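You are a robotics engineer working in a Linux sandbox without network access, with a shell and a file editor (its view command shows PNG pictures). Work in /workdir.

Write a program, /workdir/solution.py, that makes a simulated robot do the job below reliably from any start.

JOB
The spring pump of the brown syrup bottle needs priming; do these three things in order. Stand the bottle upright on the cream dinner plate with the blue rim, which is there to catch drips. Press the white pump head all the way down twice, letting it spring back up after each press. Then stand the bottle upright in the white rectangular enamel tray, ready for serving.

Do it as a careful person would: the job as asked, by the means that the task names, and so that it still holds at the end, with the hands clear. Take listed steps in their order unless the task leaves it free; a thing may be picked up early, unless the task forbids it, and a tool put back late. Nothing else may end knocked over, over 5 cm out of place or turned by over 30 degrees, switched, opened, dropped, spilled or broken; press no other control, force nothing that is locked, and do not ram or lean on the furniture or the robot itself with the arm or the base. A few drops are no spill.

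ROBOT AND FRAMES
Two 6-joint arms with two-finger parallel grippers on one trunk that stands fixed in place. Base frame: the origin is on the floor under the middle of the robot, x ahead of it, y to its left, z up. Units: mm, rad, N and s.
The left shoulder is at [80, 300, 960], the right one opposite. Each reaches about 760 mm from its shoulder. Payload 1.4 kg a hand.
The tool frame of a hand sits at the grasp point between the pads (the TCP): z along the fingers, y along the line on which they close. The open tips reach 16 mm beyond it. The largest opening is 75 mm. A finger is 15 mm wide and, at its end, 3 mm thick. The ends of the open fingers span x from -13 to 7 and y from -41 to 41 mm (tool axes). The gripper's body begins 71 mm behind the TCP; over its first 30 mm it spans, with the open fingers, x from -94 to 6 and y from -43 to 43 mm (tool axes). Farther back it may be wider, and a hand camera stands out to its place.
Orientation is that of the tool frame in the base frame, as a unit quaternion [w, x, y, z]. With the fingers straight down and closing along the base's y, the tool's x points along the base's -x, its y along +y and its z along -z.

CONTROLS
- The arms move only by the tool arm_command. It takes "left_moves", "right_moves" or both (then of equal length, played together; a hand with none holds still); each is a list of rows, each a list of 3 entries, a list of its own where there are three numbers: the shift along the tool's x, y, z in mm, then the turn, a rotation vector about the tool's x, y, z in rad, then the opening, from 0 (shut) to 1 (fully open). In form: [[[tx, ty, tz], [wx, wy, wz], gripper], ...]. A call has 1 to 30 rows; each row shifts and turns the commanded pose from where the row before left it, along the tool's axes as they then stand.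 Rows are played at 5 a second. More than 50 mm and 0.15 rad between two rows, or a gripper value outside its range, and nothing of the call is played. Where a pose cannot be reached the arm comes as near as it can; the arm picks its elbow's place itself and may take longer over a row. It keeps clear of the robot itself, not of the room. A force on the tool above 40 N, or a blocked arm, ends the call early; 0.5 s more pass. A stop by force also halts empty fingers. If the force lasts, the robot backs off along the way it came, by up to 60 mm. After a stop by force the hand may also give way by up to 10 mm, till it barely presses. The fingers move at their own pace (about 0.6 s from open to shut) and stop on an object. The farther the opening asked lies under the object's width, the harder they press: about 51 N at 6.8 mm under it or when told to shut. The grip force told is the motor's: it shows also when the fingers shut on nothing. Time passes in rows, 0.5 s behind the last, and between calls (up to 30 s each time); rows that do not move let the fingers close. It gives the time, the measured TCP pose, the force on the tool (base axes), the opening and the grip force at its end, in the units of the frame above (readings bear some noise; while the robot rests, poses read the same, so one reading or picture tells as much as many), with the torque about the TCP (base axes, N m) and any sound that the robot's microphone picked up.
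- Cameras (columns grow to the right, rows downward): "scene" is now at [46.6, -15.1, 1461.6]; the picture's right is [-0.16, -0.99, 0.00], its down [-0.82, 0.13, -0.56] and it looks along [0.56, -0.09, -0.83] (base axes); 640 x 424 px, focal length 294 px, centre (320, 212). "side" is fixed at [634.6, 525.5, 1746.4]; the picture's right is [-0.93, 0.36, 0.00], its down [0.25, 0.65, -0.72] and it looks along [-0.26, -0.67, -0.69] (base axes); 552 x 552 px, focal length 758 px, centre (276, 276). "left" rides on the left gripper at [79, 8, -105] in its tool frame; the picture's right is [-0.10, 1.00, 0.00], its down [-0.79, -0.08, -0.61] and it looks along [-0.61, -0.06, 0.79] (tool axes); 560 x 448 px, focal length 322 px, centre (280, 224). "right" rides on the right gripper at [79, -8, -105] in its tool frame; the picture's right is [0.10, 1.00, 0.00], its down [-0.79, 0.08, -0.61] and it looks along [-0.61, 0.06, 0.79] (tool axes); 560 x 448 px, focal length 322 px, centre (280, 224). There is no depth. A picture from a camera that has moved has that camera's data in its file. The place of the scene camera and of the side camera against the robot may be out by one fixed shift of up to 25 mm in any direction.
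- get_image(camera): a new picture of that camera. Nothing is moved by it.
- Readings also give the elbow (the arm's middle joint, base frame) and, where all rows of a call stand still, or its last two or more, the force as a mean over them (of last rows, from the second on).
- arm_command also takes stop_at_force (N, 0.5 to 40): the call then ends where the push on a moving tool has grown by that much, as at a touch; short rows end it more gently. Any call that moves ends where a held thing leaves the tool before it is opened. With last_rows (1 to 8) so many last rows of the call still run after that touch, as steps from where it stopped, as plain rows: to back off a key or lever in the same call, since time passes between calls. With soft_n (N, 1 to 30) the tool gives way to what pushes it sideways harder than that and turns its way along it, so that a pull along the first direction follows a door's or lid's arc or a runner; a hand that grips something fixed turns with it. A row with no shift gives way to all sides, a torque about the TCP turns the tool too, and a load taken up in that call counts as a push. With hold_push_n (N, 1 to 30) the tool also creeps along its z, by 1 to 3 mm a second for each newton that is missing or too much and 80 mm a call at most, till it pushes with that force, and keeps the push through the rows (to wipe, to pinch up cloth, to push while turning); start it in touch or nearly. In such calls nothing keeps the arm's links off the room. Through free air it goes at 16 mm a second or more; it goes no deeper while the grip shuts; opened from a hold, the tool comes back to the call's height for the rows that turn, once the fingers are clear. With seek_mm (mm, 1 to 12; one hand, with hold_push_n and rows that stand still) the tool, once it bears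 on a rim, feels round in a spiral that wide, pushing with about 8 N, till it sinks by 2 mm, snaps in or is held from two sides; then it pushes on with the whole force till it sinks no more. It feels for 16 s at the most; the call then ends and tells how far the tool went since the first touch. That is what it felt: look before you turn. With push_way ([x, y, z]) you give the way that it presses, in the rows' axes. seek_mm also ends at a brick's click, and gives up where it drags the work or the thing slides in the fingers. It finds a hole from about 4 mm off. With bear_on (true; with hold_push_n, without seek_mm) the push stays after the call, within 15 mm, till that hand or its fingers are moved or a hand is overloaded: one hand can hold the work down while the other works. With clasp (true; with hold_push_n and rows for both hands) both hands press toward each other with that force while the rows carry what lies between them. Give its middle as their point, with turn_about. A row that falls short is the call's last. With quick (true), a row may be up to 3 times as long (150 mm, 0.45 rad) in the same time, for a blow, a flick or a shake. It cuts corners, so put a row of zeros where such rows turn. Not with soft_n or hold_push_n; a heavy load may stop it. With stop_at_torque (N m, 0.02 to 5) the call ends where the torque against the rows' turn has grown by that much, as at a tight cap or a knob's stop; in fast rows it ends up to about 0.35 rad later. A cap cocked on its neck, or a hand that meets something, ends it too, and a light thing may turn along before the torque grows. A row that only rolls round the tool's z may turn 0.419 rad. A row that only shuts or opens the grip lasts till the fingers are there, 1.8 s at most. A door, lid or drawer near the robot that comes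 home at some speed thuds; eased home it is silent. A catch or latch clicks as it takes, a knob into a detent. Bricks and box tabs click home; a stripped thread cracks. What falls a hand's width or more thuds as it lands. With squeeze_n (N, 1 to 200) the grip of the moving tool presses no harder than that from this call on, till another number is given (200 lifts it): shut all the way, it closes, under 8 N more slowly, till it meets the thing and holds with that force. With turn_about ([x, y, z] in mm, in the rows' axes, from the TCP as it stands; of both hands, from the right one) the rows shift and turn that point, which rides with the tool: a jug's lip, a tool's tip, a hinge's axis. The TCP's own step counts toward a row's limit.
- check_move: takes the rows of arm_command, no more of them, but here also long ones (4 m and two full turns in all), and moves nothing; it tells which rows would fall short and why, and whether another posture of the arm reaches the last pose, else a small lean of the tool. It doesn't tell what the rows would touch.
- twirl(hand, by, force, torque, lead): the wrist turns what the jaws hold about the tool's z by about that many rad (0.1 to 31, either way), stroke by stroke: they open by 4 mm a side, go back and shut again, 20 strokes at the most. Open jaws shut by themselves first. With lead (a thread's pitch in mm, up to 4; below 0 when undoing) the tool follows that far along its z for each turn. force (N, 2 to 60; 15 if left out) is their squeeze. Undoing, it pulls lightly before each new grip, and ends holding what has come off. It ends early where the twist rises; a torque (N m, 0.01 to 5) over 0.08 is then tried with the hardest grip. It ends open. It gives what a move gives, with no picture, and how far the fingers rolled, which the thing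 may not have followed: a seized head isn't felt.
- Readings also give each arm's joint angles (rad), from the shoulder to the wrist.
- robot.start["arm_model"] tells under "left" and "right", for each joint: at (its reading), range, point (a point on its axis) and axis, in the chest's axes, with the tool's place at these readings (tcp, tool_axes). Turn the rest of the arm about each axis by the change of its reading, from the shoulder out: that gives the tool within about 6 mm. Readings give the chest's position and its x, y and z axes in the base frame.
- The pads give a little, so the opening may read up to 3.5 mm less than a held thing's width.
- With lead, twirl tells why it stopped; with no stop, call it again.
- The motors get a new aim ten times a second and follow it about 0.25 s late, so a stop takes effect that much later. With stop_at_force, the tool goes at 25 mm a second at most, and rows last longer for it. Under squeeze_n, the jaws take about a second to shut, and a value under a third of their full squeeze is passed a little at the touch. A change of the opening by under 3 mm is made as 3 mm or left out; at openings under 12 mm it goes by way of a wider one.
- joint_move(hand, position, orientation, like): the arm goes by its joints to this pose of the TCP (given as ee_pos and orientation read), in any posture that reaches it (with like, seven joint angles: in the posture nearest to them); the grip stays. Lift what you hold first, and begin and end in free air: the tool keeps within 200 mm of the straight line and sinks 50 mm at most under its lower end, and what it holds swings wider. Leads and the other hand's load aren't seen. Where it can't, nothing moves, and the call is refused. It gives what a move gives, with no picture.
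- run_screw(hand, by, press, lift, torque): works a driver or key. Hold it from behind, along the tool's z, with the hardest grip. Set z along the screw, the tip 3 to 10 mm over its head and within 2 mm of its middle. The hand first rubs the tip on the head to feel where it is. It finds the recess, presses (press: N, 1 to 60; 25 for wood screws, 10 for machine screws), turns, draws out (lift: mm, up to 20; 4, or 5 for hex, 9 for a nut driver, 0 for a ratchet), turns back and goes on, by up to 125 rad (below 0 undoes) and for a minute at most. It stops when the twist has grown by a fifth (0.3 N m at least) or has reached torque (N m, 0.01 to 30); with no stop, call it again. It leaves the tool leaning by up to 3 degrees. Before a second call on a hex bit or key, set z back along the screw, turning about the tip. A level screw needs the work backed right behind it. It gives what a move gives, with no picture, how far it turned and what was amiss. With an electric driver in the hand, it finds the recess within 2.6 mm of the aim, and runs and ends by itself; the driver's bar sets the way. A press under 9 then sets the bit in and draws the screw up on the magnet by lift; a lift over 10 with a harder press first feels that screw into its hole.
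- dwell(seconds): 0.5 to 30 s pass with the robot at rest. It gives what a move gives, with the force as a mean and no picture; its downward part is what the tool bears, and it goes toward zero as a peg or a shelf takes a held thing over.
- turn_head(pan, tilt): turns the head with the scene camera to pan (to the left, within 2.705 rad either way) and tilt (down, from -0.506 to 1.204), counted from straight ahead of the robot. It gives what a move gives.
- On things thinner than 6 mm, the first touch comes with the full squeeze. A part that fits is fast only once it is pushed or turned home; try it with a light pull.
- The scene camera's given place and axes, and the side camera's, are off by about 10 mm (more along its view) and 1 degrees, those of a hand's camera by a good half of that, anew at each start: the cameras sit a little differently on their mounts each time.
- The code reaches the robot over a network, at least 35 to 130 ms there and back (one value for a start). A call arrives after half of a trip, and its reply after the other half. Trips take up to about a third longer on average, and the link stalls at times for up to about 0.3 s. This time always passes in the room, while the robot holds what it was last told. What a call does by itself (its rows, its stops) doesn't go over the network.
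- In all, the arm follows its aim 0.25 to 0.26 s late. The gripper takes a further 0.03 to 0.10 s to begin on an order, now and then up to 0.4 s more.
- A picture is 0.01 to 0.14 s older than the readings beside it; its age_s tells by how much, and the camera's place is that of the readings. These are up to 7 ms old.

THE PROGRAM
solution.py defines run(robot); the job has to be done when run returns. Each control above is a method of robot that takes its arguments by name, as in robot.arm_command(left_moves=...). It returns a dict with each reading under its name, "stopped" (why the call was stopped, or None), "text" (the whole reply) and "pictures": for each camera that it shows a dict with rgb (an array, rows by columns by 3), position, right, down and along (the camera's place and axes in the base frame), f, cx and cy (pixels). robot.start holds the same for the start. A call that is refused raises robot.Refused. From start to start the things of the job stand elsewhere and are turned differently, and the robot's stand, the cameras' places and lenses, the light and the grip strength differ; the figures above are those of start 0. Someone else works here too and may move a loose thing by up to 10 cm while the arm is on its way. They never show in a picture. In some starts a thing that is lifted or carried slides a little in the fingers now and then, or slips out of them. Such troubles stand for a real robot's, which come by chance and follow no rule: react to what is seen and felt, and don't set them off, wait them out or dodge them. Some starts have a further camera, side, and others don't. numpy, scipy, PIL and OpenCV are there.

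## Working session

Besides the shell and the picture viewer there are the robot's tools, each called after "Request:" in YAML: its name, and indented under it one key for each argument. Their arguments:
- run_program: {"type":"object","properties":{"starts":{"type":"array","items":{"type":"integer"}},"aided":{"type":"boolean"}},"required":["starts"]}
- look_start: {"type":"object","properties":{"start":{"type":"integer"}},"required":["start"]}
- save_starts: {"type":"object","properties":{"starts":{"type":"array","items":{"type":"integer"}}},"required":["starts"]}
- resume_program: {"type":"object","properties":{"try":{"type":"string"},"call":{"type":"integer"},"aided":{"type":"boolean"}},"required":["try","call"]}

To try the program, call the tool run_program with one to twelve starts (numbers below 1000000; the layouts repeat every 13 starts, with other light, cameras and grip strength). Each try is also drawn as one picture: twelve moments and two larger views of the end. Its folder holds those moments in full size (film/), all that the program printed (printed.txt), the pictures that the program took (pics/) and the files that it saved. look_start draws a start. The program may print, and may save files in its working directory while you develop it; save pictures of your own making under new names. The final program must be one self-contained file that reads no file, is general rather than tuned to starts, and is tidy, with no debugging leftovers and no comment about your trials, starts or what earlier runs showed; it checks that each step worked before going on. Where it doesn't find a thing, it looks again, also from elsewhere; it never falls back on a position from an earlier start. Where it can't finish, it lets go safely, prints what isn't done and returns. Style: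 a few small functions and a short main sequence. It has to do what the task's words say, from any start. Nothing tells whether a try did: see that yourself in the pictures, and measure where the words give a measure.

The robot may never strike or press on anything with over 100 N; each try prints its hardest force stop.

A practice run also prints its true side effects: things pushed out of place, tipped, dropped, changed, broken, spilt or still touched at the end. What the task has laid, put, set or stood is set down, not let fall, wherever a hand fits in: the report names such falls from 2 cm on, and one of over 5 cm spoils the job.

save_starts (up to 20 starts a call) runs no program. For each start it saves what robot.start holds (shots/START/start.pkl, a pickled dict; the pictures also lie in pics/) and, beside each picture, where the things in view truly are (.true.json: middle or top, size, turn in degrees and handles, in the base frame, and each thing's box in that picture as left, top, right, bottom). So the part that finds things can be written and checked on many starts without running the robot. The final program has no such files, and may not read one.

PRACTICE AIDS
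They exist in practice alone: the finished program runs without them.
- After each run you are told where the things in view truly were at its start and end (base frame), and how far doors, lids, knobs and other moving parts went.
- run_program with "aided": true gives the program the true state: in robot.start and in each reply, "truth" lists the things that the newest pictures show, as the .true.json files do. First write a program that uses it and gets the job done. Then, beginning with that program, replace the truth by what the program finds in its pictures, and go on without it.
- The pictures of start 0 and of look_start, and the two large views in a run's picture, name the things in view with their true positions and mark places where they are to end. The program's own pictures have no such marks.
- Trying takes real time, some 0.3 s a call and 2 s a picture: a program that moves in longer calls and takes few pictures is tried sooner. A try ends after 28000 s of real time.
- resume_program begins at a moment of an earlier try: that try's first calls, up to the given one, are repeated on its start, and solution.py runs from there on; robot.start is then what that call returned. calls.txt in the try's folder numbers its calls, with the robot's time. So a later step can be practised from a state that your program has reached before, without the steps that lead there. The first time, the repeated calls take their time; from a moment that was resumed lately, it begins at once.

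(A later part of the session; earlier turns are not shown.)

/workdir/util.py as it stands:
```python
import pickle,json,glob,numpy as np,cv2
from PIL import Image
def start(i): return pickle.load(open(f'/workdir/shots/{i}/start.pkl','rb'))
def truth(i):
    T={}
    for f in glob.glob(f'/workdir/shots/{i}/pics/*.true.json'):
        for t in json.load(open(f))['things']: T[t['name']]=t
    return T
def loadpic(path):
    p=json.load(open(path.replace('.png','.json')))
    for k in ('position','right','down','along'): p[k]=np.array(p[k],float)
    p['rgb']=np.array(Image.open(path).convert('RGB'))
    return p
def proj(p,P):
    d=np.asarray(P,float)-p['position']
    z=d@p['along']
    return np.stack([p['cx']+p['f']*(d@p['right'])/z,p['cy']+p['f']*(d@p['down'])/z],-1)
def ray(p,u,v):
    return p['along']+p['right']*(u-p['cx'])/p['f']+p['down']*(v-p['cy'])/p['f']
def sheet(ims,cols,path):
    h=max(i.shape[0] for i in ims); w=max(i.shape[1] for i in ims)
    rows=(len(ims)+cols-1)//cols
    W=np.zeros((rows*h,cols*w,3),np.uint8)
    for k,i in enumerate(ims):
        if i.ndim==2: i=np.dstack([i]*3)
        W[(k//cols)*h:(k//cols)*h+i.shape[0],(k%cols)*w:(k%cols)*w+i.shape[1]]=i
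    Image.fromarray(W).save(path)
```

```bash
cd /workdir; grep -E "^    (15[6-9]|16[0-9]|17[0-2]) " runs/014_start4/log.txt | cut -c1-170; grep -E "^(16[3-7]|3[3-6])\b" runs/014_start4/calls.txt | cut -c1-300; ls runs/014_start4/pics | grep png | tr '\n' ' ' | cut -c1-1200; python3 - <<'E'
from util import *
d='runs/014_start4/pics/'
sheet([loadpic(d+f)['rgb'] for f in ('023_right.png','156_right.png','187_scene.png','263_scene.png')],2,'pics/v1.png')
E
```

```text
    157 r t 119.2 p [ 463.7 -287.8 1054.9] az 10 pi 0 err [-2.1  0.3 -3.5] load 0.0 w 34.5   | true [453.0, -289.0, 982.0] tilt 0 yaw 63.0 pump -0.0
    158 r t 120.0 p [ 463.7 -287.8 1065.4] az 10 pi 0 err [ -0.7  -0.2 -13. ] load 0.3 w 34.5   | true [453.0, -289.0, 983.0] tilt 1 yaw 63.0 pump -0.0
    159 r t 120.8 p [ 463.7 -287.8 1066.4] az 10 pi 0 err [ -0.8   0.  -13.2] load 1.4 w 34.5   | true [453.0, -289.0, 983.0] tilt 1 yaw 63.0 pump -0.0
    160 r t 121.6 p [ 463.7 -287.8 1067.2] az 10 pi 0 err [ -1.2  -0.2 -13.6] load 2.5 w 34.5   | true [452.0, -289.0, 983.0] tilt 1 yaw 63.0 pump -0.0
    161 r t 122.4 p [ 463.7 -287.8 1067.6] az 10 pi 0 err [ -1.   -0.6 -13.5] load 3.6 w 34.5   | true [452.0, -289.0, 983.0] tilt 1 yaw 63.0 pump -0.0
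    162 r t 123.2 p [ 463.7 -287.8 1068.1] az 10 pi 0 err [ -1.2  -0.4 -13.4] load 4.7 w 34.5   | true [452.0, -289.0, 983.0] tilt 1 yaw 63.0 pump -0.0
    163 r t 124.0 p [ 463.7 -287.8 1068.7] az 10 pi 0 err [-1.5 -0.8 -9.4] load 5.8 w 34.5   | true [453.0, -289.0, 987.0] tilt 1 yaw 62.0 pump -0.0
    164 r t 124.8 p [ 463.7 -287.8 1073.3] az 10 pi 0 err [ 0.2 -0.9  1.4] load 6.6 w 34.5   | true [457.0, -290.0, 1002.0] tilt 1 yaw 62.0 pump -0.0
    165 r t 125.6 p [ 463.7 -287.8 1088.7] az 10 pi 0 err [ 0.9 -1.2  4.6] load 6.5 w 34.5   | true [459.0, -290.0, 1021.0] tilt 2 yaw 62.0 pump -0.0
    166 r t 126.4 p [ 463.7 -287.8 1101.4] az 10 pi 0 err [ 0.7 -0.9 -3. ] load 6.1 w 34.8   | true [488.0, -310.0, 999.0] tilt 22 yaw 62.0 pump -0.0
    167 r t 127.2 p [ 463.3 -259.  1101.4] az 12 pi 0 err [-0.2  1.4 -5. ] load 6.2 w 31.3   | true [490.0, -278.0, 998.0] tilt 23 yaw 67.0 pump -0.0
    168 r t 128.1 p [ 462.9 -230.2 1101.4] az 14 pi 0 err [-2.2  1.5 -3.9] load 6.4 w 31.3   | true [488.0, -248.0, 998.0] tilt 22 yaw 69.0 pump -0.0
    169 r t 128.9 p [ 462.5 -201.4 1101.4] az 17 pi 0 err [-2.  -0.8  1.5] load 6.6 w 31.3   | true [490.0, -221.0, 1004.0] tilt 23 yaw 70.0 pump -0.0
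    170 r t 129.8 p [ 462.1 -172.5 1101.4] az 19 pi 0 err [-2.  -0.7  5.6] load 6.5 w 31.3   | true [491.0, -189.0, 1009.0] tilt 24 yaw 73.0 pump -0.0
    171 r t 130.6 p [ 461.7 -143.7 1101.4] az 21 pi 0 err [-2.4  1.  -1.1] load 6.3 w 31.3   | true [489.0, -157.0, 1001.0] tilt 23 yaw 75.0 pump -0.0
    172 r t 131.5 p [ 461.3 -114.9 1101.4] az 23 pi 0 err [-3.4  0.2 -5.6] load 6.4 w 31.3   | true [486.0, -128.0, 996.0] tilt 22 yaw 78.0 pump -0.0
33 26.6 s joint_move
34 27.5 s joint_move
35 28.3 s joint_move
36 29.1 s joint_move
163 124.0 s joint_move
164 124.8 s joint_move
165 125.6 s joint_move
166 126.4 s joint_move
167 127.2 s joint_move
000_left.png 000_right.png 000_scene.png 000_side.png 004_scene.png 005_right.png 007_right.png 010_right.png 011_scene.png 016_right.png 020_right.png 022_right.png 024_right.png 052_scene.png 064_scene.png 075_scene.png 079_right.png 080_scene.png 087_right.png 090_right.png 092_right.png 094_right.png 099_right.png 101_right.png 103_right.png 105_right.png 108_right.png 110_right.png 112_right.png 119_right.png 121_right.png 125_right.png 128_right.png 130_right.png 132_right.png 134_right.png 136_right.png 138_right.png 146_right.png 157_scene.png 161_right.png 162_scene.png 167_right.png 169_right.png 172_right.png 206_scene.png 216_scene.png 227_scene.png 228_left.png 230_left.png 233_left.png 234_scene.png 239_left.png 242_left.png 244_left.png 246_left.png 265_scene.png 275_scene.png 285_scene.png 287_scene.png 289_scene.png 291_scene.png 293_scene.png 295_scene.png 297_scene.png 299_scene.png 301_scene.png 303_scene.png 305_scene.png 307_scene.png 309_scene.png 311_scene.png 313_scene.png 315_scene.png 317_scene.png 319_scene.png 321_scene.png 323_scene.png 325_scene.png 327_scene.png 329_scene.png 331_scene.png 333_scene.png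 335_scene.png 337_scene.png 339_scene.png 341_sTraceback (most recent call last):
  File "<stdin>", line 3, in <module>
  File "/workdir/util.py", line 10, in loadpic
    p=json.load(open(path.replace('.png','.json')))
                ~~~~^^^^^^^^^^^^^^^^^^^^^^^^^^^^^^
FileNotFoundError: [Errno 2] No such file or directory: 'runs/014_start4/pics/023_right.json'
```

View /workdir/pics/v1.png

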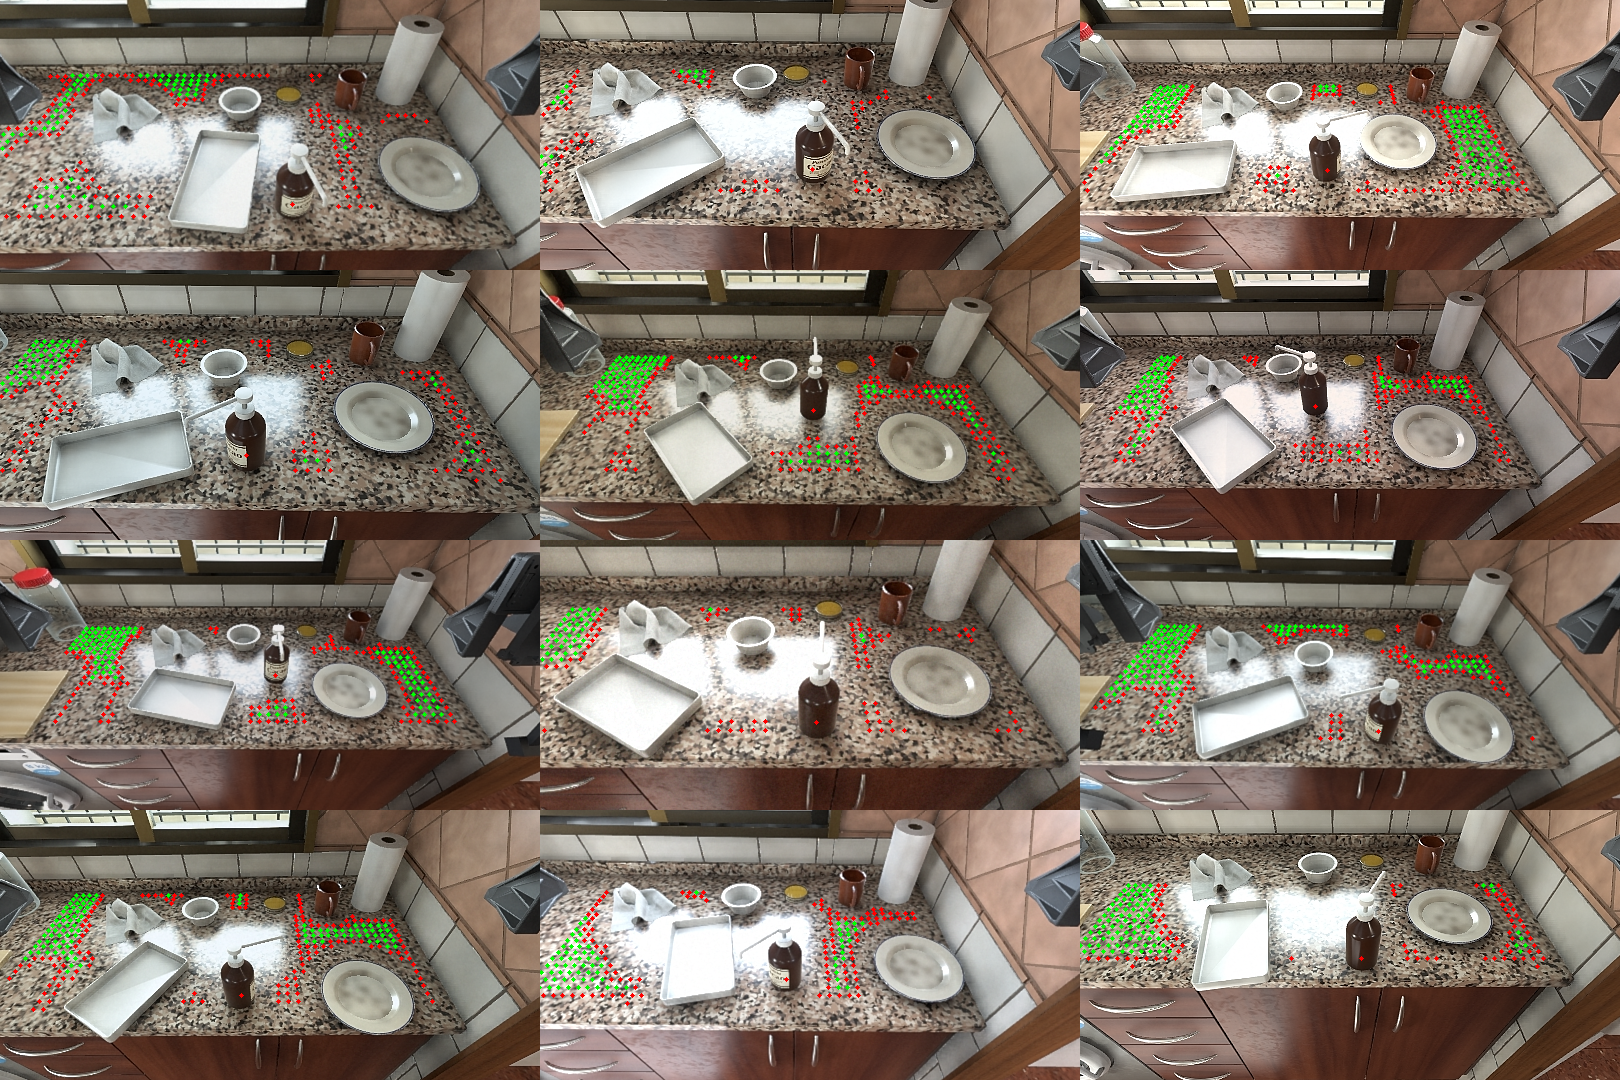

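```bash
cd /workdir
cat > solution.py <<'E'
def run(robot):
    robot.get_image(camera="right"); robot.get_image(camera="scene"); robot.get_image(camera="side")
E
```

```text
(no output)
```

Request:
resume_program:
  try: "014_start4"
  call: 168
  aided: true

```text
start 4: the program ran to its end; ended at 128 s after 3 calls; force stops 0; side effects: syrup pump is still touched; picture: runs/015_start4/film.png
truly, at the start (base frame, mm): cocoa syrup bottle middle [608.0, -24.0, 977.0], turned 89.0 degrees; dirty plate middle [473.0, -305.0, 912.0], turned 95.0 degrees; syrup pump middle [631.0, -24.0, 1080.0], slid to -0.0 (shut 0.0, open 16.0); enamel tray middle [459.0, 285.0, 915.0], turned 43.0 degrees; top kitchen drawer middle [560.0, 523.0, 752.0], slid to 0.0 (shut 0.0, open 432.0)
truly, at the end (base frame, mm): cocoa syrup bottle middle [487.0, -248.0, 998.0], turned 69.0 degrees; dirty plate middle [473.0, -305.0, 912.0], turned 95.0 degrees; syrup pump middle [472.0, -238.0, 1103.0], slid to -0.0 (shut 0.0, open 16.0); enamel tray middle [459.0, 285.0, 915.0], turned 43.0 degrees; dirty mug middle [771.0, -330.0, 948.0], turned 180.0 degrees; tin of board oil middle [810.0, -150.0, 911.0], turned -90.0 degrees
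truly, parts that move: syrup pump slides from 0 (shut) to 16 (open) mm: -0 at the start, -0 to 16 on the way, -0 at the end; top kitchen drawer slides from 0 (shut) to 432 (open) mm: 0 at the start, 0 to 0 on the way, 0 at the end
```

```bash
cd /workdir; ls runs/015_start4/pics | grep png; python3 - <<'E'
from util import *
d='runs/015_start4/pics/'
fs=sorted(glob.glob(d+'*.png'))
r=[f for f in fs if 'right' in f][-1]; sc=[f for f in fs if 'scene' in f][-1]; sd=[f for f in fs if 'side' in f][-1]
sheet([loadpic('runs/014_start4/pics/172_right.png')['rgb'],loadpic(r)['rgb'],loadpic(sc)['rgb'][:,80:],cv2.resize(loadpic(sd)['rgb'][80:304,200:480],None,fx=2,fy=2)],2,'pics/v1.png')
E
```

```text
193_right.png
194_scene.png
195_side.png
```

View /workdir/pics/v1.png

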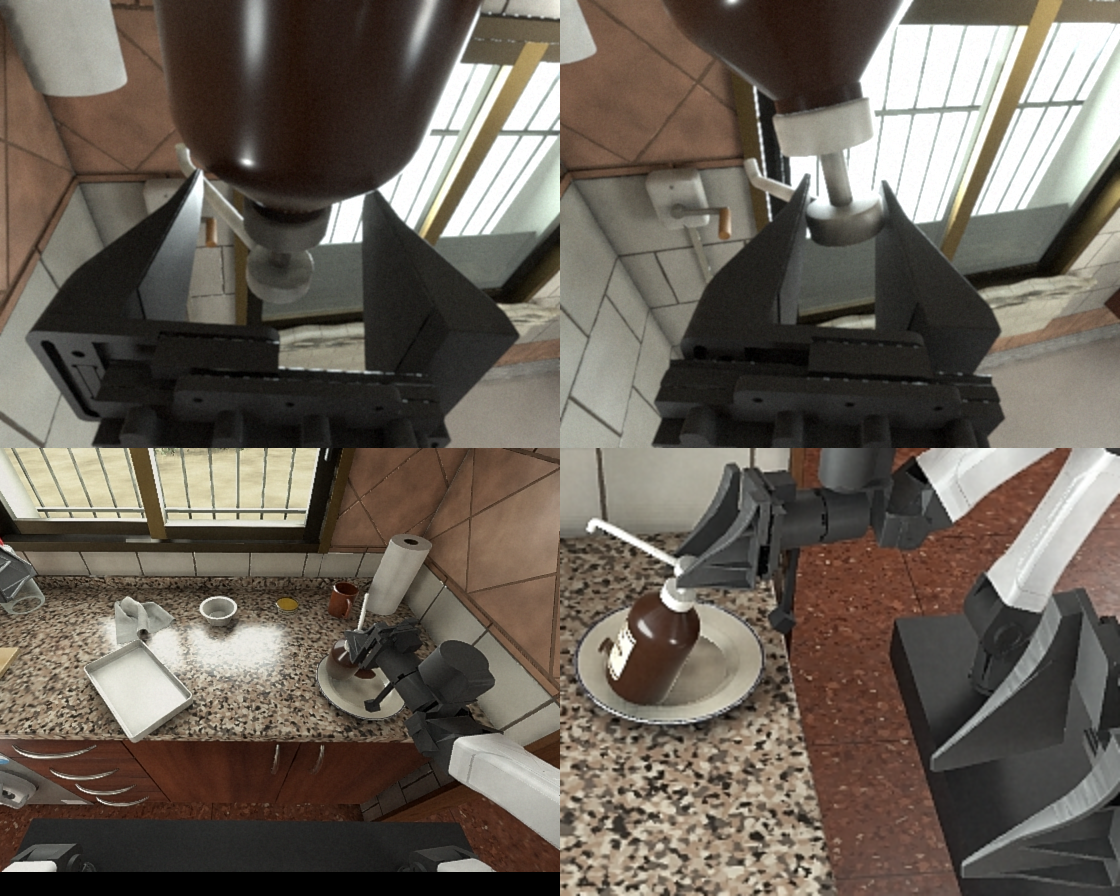

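```bash
cd /workdir && ls && cat build.sh && wc -l vis.py scene.py arm.py plan.py job.py dev.py && cat vis.py
```

```text
__pycache__
arm.py
build.sh
dev.py
job.py
kin.py
lst.py
mounts.pkl
old
pics
plan.py
runs
scene.py
shots
solution.py
start0
t_above.py
t_mount.py
t_plan.py
t_scene.py
t_sp2.py
t_spout.py
t_tab.py
util.py
vis.py
#!/bin/bash
cd /workdir
if [ "$1" = final ]; then cat vis.py scene.py arm.py plan.py job.py | grep -v '# DEV' > solution.py; else cat vis.py dev.py scene.py arm.py plan.py job.py > solution.py; fi
python3 -m py_compile solution.py && wc -l solution.py
  285 vis.py
  154 scene.py
  144 arm.py
  102 plan.py
  195 job.py
   40 dev.py
  920 total
from collections import namedtuple

import cv2
import numpy as np
from scipy.spatial.transform import Rotation as Rot

UP = np.array([0.0, 0.0, 1.0])
COUNTER = 900.0


def unit(v):
    return v / np.linalg.norm(v, axis=-1, keepdims=True)


def heading(az):
    return np.stack([np.cos(az), np.sin(az), 0 * az], -1)


def bearing(v):
    return np.arctan2(v[..., 1], v[..., 0])


def wrap(angle):
    return (angle + np.pi) % (2 * np.pi) - np.pi


def rotation(order, *angles):
    angles = np.stack(np.broadcast_arrays(*angles), -1)
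    return Rot.from_euler(order, angles.reshape(-1, len(order))).as_matrix().reshape(*angles.shape[:-1], 3, 3)


def leaning(lean):
    return Rot.from_rotvec([lean[0], lean[1], 0]).as_matrix()


def grid(*ranges):
    return np.stack(np.meshgrid(*ranges, indexing="ij"), -1).reshape(-1, len(ranges))


def ramp(v, lo, hi):
    return np.clip((v - lo) / (hi - lo), 0, 1).astype(np.float32)


def blur(img, sigma):
    return cv2.GaussianBlur(img.astype(np.float32), (0, 0), sigma)


class View:
    """A picture with the place of its camera."""

    def __init__(self, pic):
        self.rgb = np.asarray(pic["rgb"], np.float32)
        self.place = np.array(pic["position"], float)
        self.axes = np.array([pic["right"], pic["down"], pic["along"]], float).T
        self.f, self.centre = pic["f"], np.array([pic["cx"] - 0.5, pic["cy"] - 0.5])
        self.hidden = np.zeros(self.rgb.shape[:2], np.uint8)

    def pixels(self, points):
        d = (points - self.place) @ self.axes
        return self.centre + self.f * d[..., :2] / np.maximum(d[..., 2:], 1.0)

    def hide(self, points):
        """Leave out the part of the picture that a body with these corners covers."""
        corners = np.clip(self.pixels(points), -3000, 3000).round().astype(np.int32)
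        cv2.fillConvexPoly(self.hidden, cv2.convexHull(corners), 1)

    def visible(self, img):
        img = img.copy()
        img[self.hidden > 0] = np.nan
        return img


def sample(img, px):
    """Values of img at the pixels px; NaN outside of the picture."""
    flat = px.reshape(-1, 2).astype(np.float32)
    padded = np.resize(flat, (len(flat) // 1024 + 1, 1024, 2))
    out = cv2.remap(img, padded, None, cv2.INTER_LINEAR, borderValue=(np.nan,) * 4)
    return out.reshape(-1, *img.shape[2:])[:len(flat)].reshape(*px.shape[:-1], *img.shape[2:])


def edge_profiles(tone, strokes, reach):
    """Edge strength at each whole-pixel offset across short strokes (strokes x points x 2)."""
    along = unit(np.gradient(strokes, axis=1) + 1e-9)
    across = along[..., ::-1] * [1, -1]
    offsets = np.arange(-reach - 1, reach + 2)
    values = sample(tone, strokes[:, :, None] + across[:, :, None] * offsets[:, None])
    step = values[:, :, 2:] - values[:, :, :-2]
    strength = np.linalg.norm(step.mean(1), axis=-1) - 0.5 * np.linalg.norm(step.std(1), axis=-1)
    return np.maximum(strength, 0), across


def fit_outline(tone, outline, x, spread, prior=None, reaches=(8, 4)):
    """Shift the parameters x until the strokes of outline(x) lie on edges; also gives the share that does."""
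    rng = np.random.default_rng(0)
    x, spread = np.array(x, float), np.array(spread, float)
    prior = prior or (lambda xs: 0)
    cov = np.diag(spread ** 2)
    for reach in reaches:
        strokes = outline(x)
        strength, across = edge_profiles(tone, strokes, reach)
        seen = np.isfinite(strength).any(1)
        gain = np.nan_to_num(strength / (strength + 0.12))
        gain -= np.where(np.isfinite(strength), 0, -gain.mean(1, keepdims=True))
        slope = np.array([((outline(x + d) - strokes) * across).sum(-1).mean(1) * 100
                          for d in np.diag(spread / 100)]) / spread[:, None]
        mean, rows = np.zeros(len(x)), np.arange(len(strokes))
        for _ in range(9):
            tries = rng.multivariate_normal(mean, cov, 2500)
            at = np.clip(tries @ slope + reach, 0, 2 * reach - 1e-6)
            low = at.astype(int)
            fits = gain[rows, low] * (low + 1 - at) + gain[rows, low + 1] * (at - low)
            best = np.argsort(fits.sum(1) - prior(x + tries))[-60:]
            mean, cov = tries[best].mean(0), 1.5 * np.cov(tries[best].T)
        x, cov = x + mean, np.diag((spread / 4) ** 2)
    return x, fits[best[-1]][seen].mean() if seen.any() else 0.0


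def tone_of(rgb):
    return blur(np.log(rgb + 25), 0.6)


def polyline(corners, pieces, points=7):
    """Strokes along straight lines between corners, pieces[i] of them on line i."""
    corners = np.asarray(corners, float)
    return np.concatenate([a + (b - a) * ((np.arange(n)[:, None] + np.linspace(0.08, 0.92, points)) / n)[..., None]
                           for a, b, n in zip(corners, corners[1:], pieces)])


FINGER_OUTLINE = [(-38, 37.5, -29.6), (-5.7, 37.5, 16.6), (6, 37.5, 16), (6, 39.6, 17), (6, 44.5, -10.5), (6, 54, -34)]


def find_mount(pictures, place, axes):
    """The hand camera's place in the tool frame, from the open fingers, which all its pictures share."""
    view = View(pictures[0])
    view.place, view.axes = place, axes
    tone = np.mean([tone_of(View(p).rgb) for p in pictures], 0)
    half = polyline(FINGER_OUTLINE, (4, 1, 0, 3, 2))
    fingers = np.concatenate([half, half * [1, -1, 1]])

    def outline(x):
        return view.pixels((fingers - place - x[:3]) @ Rot.from_rotvec(x[3:]).as_matrix() + place)

    shifts = grid(*[np.arange(-18, 18.1, 1.2)] * 3)
    strokes = outline(np.zeros(6))
    across = unit(np.gradient(strokes, axis=1))[:, ::3, ::-1] * [1, -1] * np.repeat([1, -1], len(half))[:, None, None]
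    px = view.pixels(fingers[:, ::3] - shifts[:, None, None])
    grey = blur(tone.mean(2), 1.0)
    rise = np.nan_to_num(sample(grey, px + 2 * across) - sample(grey, px - 2 * across)).mean(2)
    best = shifts[np.clip(rise, -0.1, 0.3).sum(1).argmax()]
    x, support = fit_outline(tone, outline, [*best, 0, 0, 0], [1, 1, 1, 0.006, 0.006, 0.006],
                             lambda xs: 0.1 * ((xs[:, 3:] / 0.01) ** 2).sum(1), (5, 3))
    log("  mount", x[:3], "sup %.2f" % support)  # DEV
    return place + x[:3], Rot.from_rotvec(x[3:]).as_matrix() @ axes


BODY, NECK, COLLAR, HEAD, STEM = 40.0, 15.8, 18.0, 15.6, 4.9
SHOULDER, NECK_FOOT, COLLAR_FOOT, COLLAR_TOP, HEAD_FOOT, HEAD_TOP = 111.6, 135.9, 141.0, 154.0, 177.6, 188.7
SPOUT_HEIGHT, SPOUT_RADIUS, NOZZLE, LABEL_SPAN, STROKE = 184.0, 4.5, 105.0, 1.1, 16.0
GRIP = 147.0


def brownness(rgb):
    soft = blur(rgb, 0.8) + 4
    red = np.log(soft[..., 0] / soft[..., 1])
    return ramp(red, -0.15, 0.32) * ramp(red, 1.2, 0.65) * ramp(soft.mean(2), 95, 55)


def paleness(rgb, white):
    soft = blur(rgb, 0.8) + 4
    return ramp(np.log(soft.max(2) / soft.min(2)), 0.3, 0.15) * ramp(soft.mean(2), 0.6 * white, white)


def on_bottle(view, feet, marks):
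    """Pixels of marks (radius, angle from the side facing the camera, height) on bottles standing at feet."""
    az = bearing(view.place - feet)
    return view.pixels(feet[:, None] + marks[:, :1] * heading(az[:, None] + marks[:, 1]) + marks[:, 2:] * UP)


def mean_seen(values, missing):
    """Mean over the last axis, with a neutral value for what is not in view."""
    return np.where(np.isnan(values), missing, values).mean(-1)


def search_bottle(view, feet, white=None):
    """Of the given places for the bottle's foot, the one that looks most like it, and how much.

    white is the brightness of the pump in this camera; without it the glass alone counts."""
    brown, pale = view.visible(brownness(view.rgb)), view.visible(paleness(view.rgb, white or 255))
    grey = view.visible(blur(np.log(view.rgb.mean(2) + 25), 1.0))
    turns, sides = np.linspace(-1.2, 1.2, 5), [-1.45, 1.45]
    body, base = grid([BODY - 2], turns, [8, 35, 60, 85]), grid([BODY], turns, [1])
    shoulder = np.concatenate([grid([r], turns, [z]) for r, z in ((38, 101), (36, 112), (28, 121), (19, 130))])
    cap = np.concatenate([grid([COLLAR - 1], turns, [144, 151]), grid([HEAD - 1], turns[::2], [183]), [[STEM, 0, 168]]])
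    flank = np.concatenate([grid([BODY], sides, [20, 50, 75, 100]), grid([31], sides, [121]), grid([22], sides, [130])])
    rim = np.concatenate([grid([r], sides, [z]) for r, z in ((COLLAR, 147), (STEM, 162), (STEM, 169), (HEAD, 183))])
    seam = grid([COLLAR], turns[1:4], [COLLAR_FOOT])
    out, up = np.array([3, 0, 0]), np.array([0, 0, 3])

    def score(part):
        def at(img, marks):
            return sample(img, on_bottle(view, part, marks))
        glass = (0.6 * mean_seen(at(brown, body), 0.5) + mean_seen(at(brown, shoulder), 0.3)
                 - mean_seen(at(brown, flank + 2 * out), 0.4)
                 + 0.7 * mean_seen(ramp(abs(at(grey, flank + out) - at(grey, flank - out)), 0, 0.5), 0.3)
                 + 0.5 * mean_seen(ramp(at(grey, base + out - up) - at(grey, base - out + up), 0, 0.8), 0.4))
        if white is None:
            return glass
        return (glass + mean_seen(at(pale - brown, cap), 0)
                + 0.7 * mean_seen(ramp(abs(at(grey, rim + out) - at(grey, rim - out)), 0, 0.3), 0)
                + 0.4 * mean_seen(ramp(at(grey, seam + up) - at(grey, seam - up), 0, 0.6), 0))

    scores = np.concatenate([score(part) for part in np.array_split(feet, len(feet) // 8000 + 1)])
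    return feet[scores.argmax()], scores.max()


def bottle_strokes(eye, sunk):
    """The bottle's edges in its own frame as they lie for eye, with the pump head sunk by so much."""
    far, az = np.hypot(eye[0], eye[1]), bearing(eye)
    low, top = HEAD_FOOT - sunk, HEAD_TOP - sunk

    def flanks(start, end, pieces):
        r, z = np.moveaxis(polyline([start, end], [pieces]), -1, 0)
        turn = np.arccos(np.clip((r + (start[0] - end[0]) / (end[1] - start[1]) * (z - eye[2])) / far, -0.9, 0.9))
        return [r[..., None] * heading(az + side * turn) + z[..., None] * UP for side in (-1, 1)]

    def arc(r, z, middle):
        return [r * heading(az + polyline([[middle - 1.2], [middle + 1.2]], [3])[..., 0]) + z * UP]

    return np.concatenate(
        flanks((BODY, 10), (BODY, 106), 5) + flanks((35, 116.6), (17, 134.7), 2)
        + flanks((COLLAR, COLLAR_FOOT), (COLLAR, COLLAR_TOP), 2) + flanks((STEM, COLLAR_TOP), (STEM, low), 2)
        + flanks((HEAD, low), (HEAD, top), 2) + arc(BODY, 1, 0) + arc(COLLAR, COLLAR_FOOT, 0)
        + [stroke for r, z in ((COLLAR, COLLAR_TOP), (HEAD, low), (HEAD, top)) for middle in (0, np.pi)
           for stroke in arc(r, z, middle)])


def in_sight(strokes, eye, sunk):
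    """Which of the bottle's strokes the bottle itself does not hide from eye."""
    heights = np.repeat([SHOULDER, NECK_FOOT, COLLAR_FOOT, COLLAR_TOP, HEAD_FOOT - sunk, HEAD_TOP - sunk], 2)
    radii = [BODY, BODY, NECK, NECK, NECK, COLLAR, COLLAR, STEM, STEM, HEAD, HEAD, 0]
    rays = strokes[:, 1::2, None] + unit(eye - strokes[:, 1::2, None]) * np.arange(2, 90, 2)[:, None]
    return (np.hypot(rays[..., 0], rays[..., 1]) > np.interp(rays[..., 2], heights, radii) - 0.7).all((1, 2))


Fit = namedtuple("Fit", "collar lean sunk support")


def fit_bottle(view, collars, slack, lean=(0, 0), sunk=None):
    """From guesses of the collar's place, the best fit; the lean is free by slack, the head if sunk is given."""
    def posed(x):
        turn = leaning(x[3:5])
        foot = x[:3] - GRIP * turn[:, 2]
        return foot, turn, turn.T @ (view.place - foot)

    def fit(x):
        eye = posed(x)[2]
        shown = in_sight(bottle_strokes(eye, x[5]), eye, x[5])

        def outline(x):
            foot, turn, eye = posed(x)
            return view.pixels(foot + bottle_strokes(eye, x[5])[shown] @ turn.T)
        x, support = fit_outline(tone, outline, x, [5, 5, 4, 0.04, 0.04, 1e-3 if sunk is None else 3],
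                                 lambda xs: 0.2 * (((xs[:, 3:5] - lean) / slack) ** 2).sum(1), (12, 7, 4))
        return Fit(x[:3], x[3:5], x[5], support)

    tone = view.visible(tone_of(view.rgb))
    return max((fit(np.array([*collar, *lean, sunk or 0])) for collar in collars), key=lambda found: found.support)


def find_spout(view, foot):
    """The spout's azimuth, from the pale bar itself and from the label, which is on the same side."""
    azimuths, turns = np.radians(np.arange(-180, 180, 2)), np.linspace(-1.25, 1.25, 21)
    marks = on_bottle(view, foot[None], grid([BODY - 1], turns, np.arange(30, 86, 5)))
    label = ramp(mean_seen(sample(1 - brownness(view.rgb), marks).reshape(len(turns), -1), 0.45), 0.2, 0.7) - 0.5
    off_label = abs(wrap(bearing(view.place - foot) + turns - azimuths[:, None]))
    agreement = (ramp(off_label, LABEL_SPAN + 0.15, LABEL_SPAN - 0.15) * label).mean(1)
    head = foot + SPOUT_HEIGHT * UP
    bars = view.pixels(head + heading(azimuths)[:, None] * np.linspace(24, 100, 24)[:, None])
    reach = int(view.f * SPOUT_RADIUS / np.linalg.norm(head - view.place) + 1.5)
    strength = np.nan_to_num(edge_profiles(tone_of(view.rgb), bars.reshape(-1, 12, 2), reach)[0])
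    edges = (strength / (strength + 0.15)).reshape(len(azimuths), 2, -1).mean(1)
    pale = mean_seen(sample(paleness(view.rgb, 150), bars), 0)
    score = 3 * agreement + pale + edges[:, :reach].max(1) + edges[:, reach + 1:].max(1)
    log_curve(score)  # DEV
    return azimuths[score.argmax()]
```

```bash
cd /workdir && cat scene.py arm.py
```

```text
class Setback(Exception):
    """A step did not work; it may be tried again."""


CELL = 5.0
MAP_X, MAP_Y = np.arange(250, 901, CELL), np.arange(-700, 701, CELL)
MAP = grid(MAP_X, MAP_Y).reshape(len(MAP_X), len(MAP_Y), 2)
HEAD_POSES = [(0.0, 0.85), (0.0, 0.7), (-0.35, 0.85), (0.35, 0.85), (0.0, 1.0)]


def at_height(xy, z):
    return np.concatenate([xy, np.full((*np.shape(xy)[:-1], 1), z)], -1)


def top_view(view, img, height):
    return sample(view.visible(img), view.pixels(at_height(MAP, height)))


def roughness(view):
    """How speckled the picture is; about 1 on the counter's stone."""
    grey = blur(np.log(view.rgb.mean(2) + 25), 0.7)
    spread = np.sqrt(blur((grey - blur(grey, 2.0)) ** 2, 1.5))
    return spread / np.nanpercentile(top_view(view, spread, COUNTER), 65)


def bare_stone(view):
    """Where on the map the counter is speckled and of its own hue, less the strip that may be its front face."""
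    tone = np.log(view.rgb + 25)
    specks = blur(abs(tone - cv2.medianBlur(tone, 5)).mean(2), 1.5)
    specks = top_view(view, specks, COUNTER)
    hue = top_view(view, blur(tone - tone.mean(2, keepdims=True), 2.5), COUNTER)
    speckled = specks > 0.4 * np.nanpercentile(specks, 65)
    stone = speckled & (np.linalg.norm(hue - np.median(hue[speckled], 0), axis=-1) < 0.17)
    stone = blur(stone, 1.5) > 0.5
    return stone & np.roll(stone, 5, 0)


class Dish:
    """A shallow dish whose rim is a rectangle with round corners; a plate is all corner."""

    def __init__(self, name, length, width, corner, rim, floor):
        self.name, self.half, self.corner = name, np.array([length, width]) / 2 - corner, corner
        self.rim, self.floor, self.round = COUNTER + rim, COUNTER + floor, not self.half.any()
        self.middle, self.yaw = None, 0.0

    def beyond(self, offsets, yaw):
        """How far points at these offsets from the middle lie outside of the rim."""
        d = abs(offsets @ rotation("Z", yaw)[:2, :2]) - self.half
        return np.linalg.norm(np.maximum(d, 0), axis=-1) + np.minimum(d.max(-1), 0) - self.corner

    def distance(self, points):
        return self.beyond(points[..., :2] - self.middle[:2], self.yaw)

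    def strokes(self):
        if self.round:
            return self.corner * heading(polyline([[0], [2 * np.pi]], [20])[..., 0])
        (a, b), c = self.half, self.corner
        two = polyline([(-a, b + c, 0), (a, b + c, 0), (a + c, b, 0), (a + c, -b, 0)], (6, 0, 4))
        return np.concatenate([two, -two])

    def guesses(self, view, count=5):
        """Places and turns at which a plain pale patch has the dish's shape."""
        plain = ramp(roughness(view), 0.75, 0.35) * ramp(blur(view.rgb.min(2), 1.0), 45, 80)
        plain = np.nan_to_num(top_view(view, plain, self.rim) - 0.5)
        span, yaws = np.arange(-190, 191, CELL), np.radians(np.arange(0, 1 if self.round else 180, 5))
        scores = []
        for yaw in yaws:
            beyond = self.beyond(grid(span, span), yaw).reshape(len(span), -1)
            inside, around = beyond < -8, abs(beyond - 16) < 10
            scores.append(cv2.filter2D(plain, -1, inside / inside.sum() - around / around.sum(), borderType=0))
        scores = np.array(scores)
        for _ in range(count):
            k, i, j = np.unravel_index(scores.argmax(), scores.shape)
            yield MAP[i, j], yaws[k], scores[k, i, j]
            scores[abs(np.sin(yaws - yaws[k])) < 0.25, max(i - 5, 0):i + 6, max(j - 5, 0):j + 6] = -1

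    def find(self, view):
        """Fit the rim (place, size, turn) at each guess and keep the best; False if none is good."""
        def outline(x):
            return view.pixels(at_height(x[:2], self.rim) + x[2] * self.strokes() @ rotation("Z", x[3]).T)

        tone, finds = view.visible(tone_of(view.rgb)), []
        for middle, yaw, score in self.guesses(view):
            x, support = fit_outline(tone, outline, [*middle, 1, yaw], [6, 6, 0.03, 1e-4 if self.round else 0.04],
                                     lambda xs: 0.2 * ((xs[:, 2] - 1) / 0.03) ** 2, (7, 3))
            finds.append((support + score, support, x))
        quality, support, x = max(finds, key=lambda found: found[0])
        log("  dish", self.name, x[:2], "k %.3f yaw %.0f sup %.2f q %.2f" % (x[2], np.degrees(x[3]), support, quality))  # DEV
        if quality < 0.85 or support < 0.5:
            return False
        self.middle, self.yaw = at_height(x[:2], self.floor), x[3]
        return True


class Counter:
    """What the scene camera shows: the two dishes, the bottle and the bare stone between them."""

    def __init__(self, robot):
        self.robot, self.head = robot, None
        self.plate, self.tray = Dish("plate", 224, 224, 112, 24, 5), Dish("tray", 280, 170, 12, 30, 7)
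        self.foot, self.spout, self.room, self.known_spots = None, 0.0, None, []

    def look(self):
        picture = self.robot.get_image(camera="scene")["pictures"]["scene"]
        keep("scene", picture)  # DEV
        return View(picture)

    def survey(self):
        for head in HEAD_POSES:
            if head != self.head:
                self.robot.turn_head(pan=head[0], tilt=head[1])
                self.head = head
            missing = self.read(self.look())
            if not missing:
                return
        raise Setback(f"the {missing} is not to be seen")

    def read(self, view):
        """Find everything in this view; gives the name of what is missing."""
        foot, score = search_bottle(view, grid(np.arange(300, 800, 5.0), np.arange(-620, 620, 4.0), [COUNTER]), 200)
        fit = fit_bottle(view, [foot + GRIP * UP], 0.02)
        log("  bottle", foot, "score %.2f sup %.2f" % (score, fit.support), "lean", np.degrees(fit.lean))  # DEV
        if score < 2.0 or fit.support < 0.42:
            return "upright bottle"
        foot = fit.collar - GRIP * leaning(fit.lean)[:, 2]
        self.spout = find_spout(view, foot)
        view.hide(np.concatenate([foot + r * heading(np.arange(0, 6.3, 0.4)) + z * UP
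                                  for r, z in ((BODY + 6, 0), (BODY + 6, SHOULDER), (HEAD + 6, HEAD_TOP))]))
        for dish in (self.plate, self.tray):
            if not dish.find(view):
                return dish.name
        floor = max([COUNTER] + [dish.floor for dish in (self.plate, self.tray) if dish.distance(foot) < 0])
        self.foot = view.place + (foot - view.place) * (floor - view.place[2]) / (foot[2] - view.place[2])
        if floor == COUNTER:
            self.known_spots.append(self.foot)
        self.room = CELL * cv2.distanceTransform(bare_stone(view).astype(np.uint8), cv2.DIST_L2, 5)
        log_survey(self)  # DEV
        return None

    def free_spots(self):
        """Places on the counter for handing the bottle on, and the room round each."""
        spots = np.vstack([at_height(MAP[::5, ::5].reshape(-1, 2), COUNTER), *self.known_spots])
        room = np.append(self.room[::5, ::5].ravel(), [70.0] * len(self.known_spots))
        room = np.min([room, self.plate.distance(spots), self.tray.distance(spots)], 0)
        return spots[room > 52], room[room > 52]

    def held_foot(self, near):
        """The foot of a bottle whose pump the hand hides, at the height of near; None if it is not seen."""
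        span = np.arange(-130, 131, 2.5)
        foot, score = search_bottle(self.look(), near + grid(span, span, [0]))
        log("  held", foot - near, "score %.2f" % score)  # DEV
        return foot if score > 1.1 else None


SIDE = {"left": 1.0, "right": -1.0}
UPPER_ARM, FOREARM, LINK = 264.0, 252.2, 74.0
WRIST = np.array([-44.0, 0.0, -166.3])
GIVE = np.array([0, 1 / 80, 1 / 80, 1 / 7.5, 1 / 7.5, 1 / 7.5]) / 1000  # of each joint, in rad per N mm
FINGER = np.array([(-38, 0, -30), (-6, 0, 17), (6, 0, 17), (12, 0, -55), (-38, 0, -71), (6, 3, 17), (12, 17, -40)])
FINGERTIP = np.array([6.0, 0.0, 16.0])


def tool_axes(az, pitch):
    """Fingers along the azimuth az, pitch below level, closing in the level."""
    return rotation("ZY", az, np.pi / 2 + pitch)


def arm_base(hand):
    return np.array([60.0, 300.0 * SIDE[hand], 960.0])


def joints_of(hand, p, axes):
    """Swing, shoulder, elbow and the wrist's pitch, yaw and roll; out of reach, the elbow is straight."""
    wrist = p + axes @ WRIST - arm_base(hand)
    m = rotation("Z", -bearing(wrist)) @ axes
    slope = np.arctan2(m[..., 0, 2], m[..., 2, 2]) % (2 * np.pi)
    r, z = np.hypot(wrist[..., 0], wrist[..., 1]) - 20 - LINK * np.sin(slope), wrist[..., 2] - LINK * np.cos(slope)
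    elbow = np.arccos(np.clip((r * r + z * z - UPPER_ARM ** 2 - FOREARM ** 2) / (2 * UPPER_ARM * FOREARM), -1, 1))
    shoulder = np.arctan2(r, z) - np.arctan2(FOREARM * np.sin(elbow), UPPER_ARM + FOREARM * np.cos(elbow))
    return np.stack([bearing(wrist), shoulder, elbow, slope - shoulder - elbow,
                     -np.arcsin(m[..., 1, 2]), np.arctan2(m[..., 1, 0], m[..., 1, 1])], -1)


def pose_of(hand, q):
    slopes, lengths = np.cumsum(q[..., 1:4], -1), np.array([UPPER_ARM, FOREARM, LINK])
    r, z = 20 + np.sin(slopes) @ lengths, np.cos(slopes) @ lengths
    axes = rotation("Z", q[..., 0]) @ rotation("YXZ", slopes[..., 2], q[..., 4], q[..., 5])
    return arm_base(hand) + r[..., None] * heading(q[..., 0]) + z[..., None] * UP - axes @ WRIST, axes


def levers(hand, q):
    """The lever of an upright force at the TCP about each joint."""
    return (pose_of(hand, q[..., None, :] + 1e-4 * np.eye(6))[0][..., 2] - pose_of(hand, q)[0][..., 2:]) / 1e-4


def strain(q):
    """How near joints are to their limits: 0 when easy, 1 at a limit."""
    swing, shoulder, elbow, pitch, yaw, roll = np.moveaxis(q, -1, 0)
    return np.max([0 * swing, abs(swing) / 0.6 - 1.7, -shoulder / 0.5 - 1.4, np.cos(elbow) / 0.65 - 0.5, elbow / 0.4 - 6,
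                   abs(pitch - 0.24) / 0.4 - 2.75, abs(yaw) / 0.9 - 0.67, abs(roll) / 0.6 - 2.3], 0)


class Arm:
    """One arm: where it is to be, the load it bears, and what its camera has taught about its errors."""

    def __init__(self, robot, hand):
        self.robot, self.hand, self.reply = robot, hand, robot.start
        self.p, self.az, self.pitch, self.load = self.read("ee_pos"), 0.0, 0.0, 0.0
        self.offset, self.lean = np.zeros(3), np.zeros(3)
        axes, view = Rot.from_quat(np.roll(self.read("orientation"), -1)).as_matrix(), View(robot.start["pictures"][hand])
        self.told_mount = self.mount = axes.T @ (view.place - self.p), axes.T @ view.axes
        self.open_pictures = [robot.start["pictures"][hand]]

    def read(self, name):
        return np.array(self.reply[f"{self.hand}_{name}"], float)

    def sag(self, p, axes):
        """The turn from the hand's axes as read to its true ones."""
        swing = rotation("Z", bearing(p + axes @ WRIST - arm_base(self.hand)))
        return swing @ leaning(self.lean) @ swing.swapaxes(-1, -2)

    def joints(self, p, az, pitch):
        axes = tool_axes(az, pitch)
        return joints_of(self.hand, p, self.sag(p, axes).swapaxes(-1, -2) @ axes)

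    def reaches(self, p, az, pitch):
        return strain(self.joints(p, az, pitch)) < 1

    def move(self, p, az=None, pitch=None):
        """Go to a pose, with each joint told so much more as the load bends it back."""
        az, pitch = self.az if az is None else az, self.pitch if pitch is None else pitch
        if not self.reaches(p, az, pitch):
            raise Setback(f"a pose is out of the {self.hand} arm's reach")
        q = self.joints(p, az, pitch)
        position, axes = pose_of(self.hand, q + GIVE * levers(self.hand, q) * self.load)
        try:
            self.reply = self.robot.joint_move(hand=self.hand, position=position.tolist(),
                                               orientation=np.roll(Rot.from_matrix(axes).as_quat(), 1).tolist(),
                                               like=self.read("joint angles").tolist())
        except self.robot.Refused as refusal:
            raise Setback(f"a move was refused ({refusal})")
        self.p, self.az, self.pitch = np.array(p), az, pitch
        log_move(self)  # DEV
        if self.reply["stopped"]:
            self.p, self.load = self.read("ee_pos"), 0.0
            raise Setback(f"the {self.hand} arm was stopped ({self.reply['stopped']})")

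    def go(self, p, pitch=None, step=50):
        """Move in a straight line."""
        start, first, count = self.p, self.pitch, int(np.linalg.norm(p - self.p) / step) + 1
        for share in np.arange(1, count + 1) / count:
            self.move(start + (p - start) * share, pitch=first if pitch is None else first + (pitch - first) * share)

    def bear(self, p, az=None, gain=1.0, step=14):
        """One step toward p against an unknown load, which is learned from how far the last step fell short."""
        height = self.read("ee_pos")[2]
        give = GIVE @ levers(self.hand, self.joints(self.p, self.az, self.pitch)) ** 2
        self.load += gain * (self.p[2] - height) / give
        self.move(at_height(p[:2], height + np.clip(p[2] - height, -step, step)), az)

    def relax(self):
        """Let go of the load gradually and stay at the height reached."""
        for self.load in np.linspace(self.load, 0, int(abs(self.load) / 5) + 2)[1:]:
            self.move(at_height(self.p[:2], self.read("ee_pos")[2]))

    def grip(self, opening):
        self.reply = self.robot.arm_command(**{f"{self.hand}_moves": [[[0, 0, 0], [0, 0, 0], opening]] * 3})
        log_move(self)  # DEV
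        return self.read("grip_width")

    def park(self):
        self.move(np.array([330.0, 300.0 * SIDE[self.hand], 1310.0]), 0.0, 0.17)

    def learn_mount(self, picture=None):
        """Find the camera's place on the hand anew with one more picture of the open fingers."""
        if self.read("grip_width") > 74 and len(self.open_pictures) < 6:
            self.open_pictures.append(picture or self.robot.get_image(camera=self.hand)["pictures"][self.hand])
            if picture:
                self.mount = find_mount(self.open_pictures, *self.told_mount)

    def look(self):
        """A picture of the hand's camera, placed by the readings, and the hand's pose at that moment."""
        picture = self.robot.get_image(camera=self.hand)["pictures"][self.hand]
        self.learn_mount(picture)
        view = View(picture)
        axes = view.axes @ self.told_mount[1].T
        p = view.place - axes @ self.told_mount[0]
        axes = self.sag(p, axes) @ axes
        view.place, view.axes = p + axes @ self.mount[0], axes @ self.mount[1]
        for side in (1, -1):
            view.hide(p + ((FINGER + [0, self.read("grip_width") / 2, 0]) * [1, side, 1]) @ axes.T)
        return view, p, axes

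    def straighten(self, lean):
        """Take note that an upright thing seemed to lean so in the last picture."""
        self.lean = self.lean - rotation("Z", -self.joints(self.p, self.az, self.pitch)[0]) @ [*lean, 0]
```

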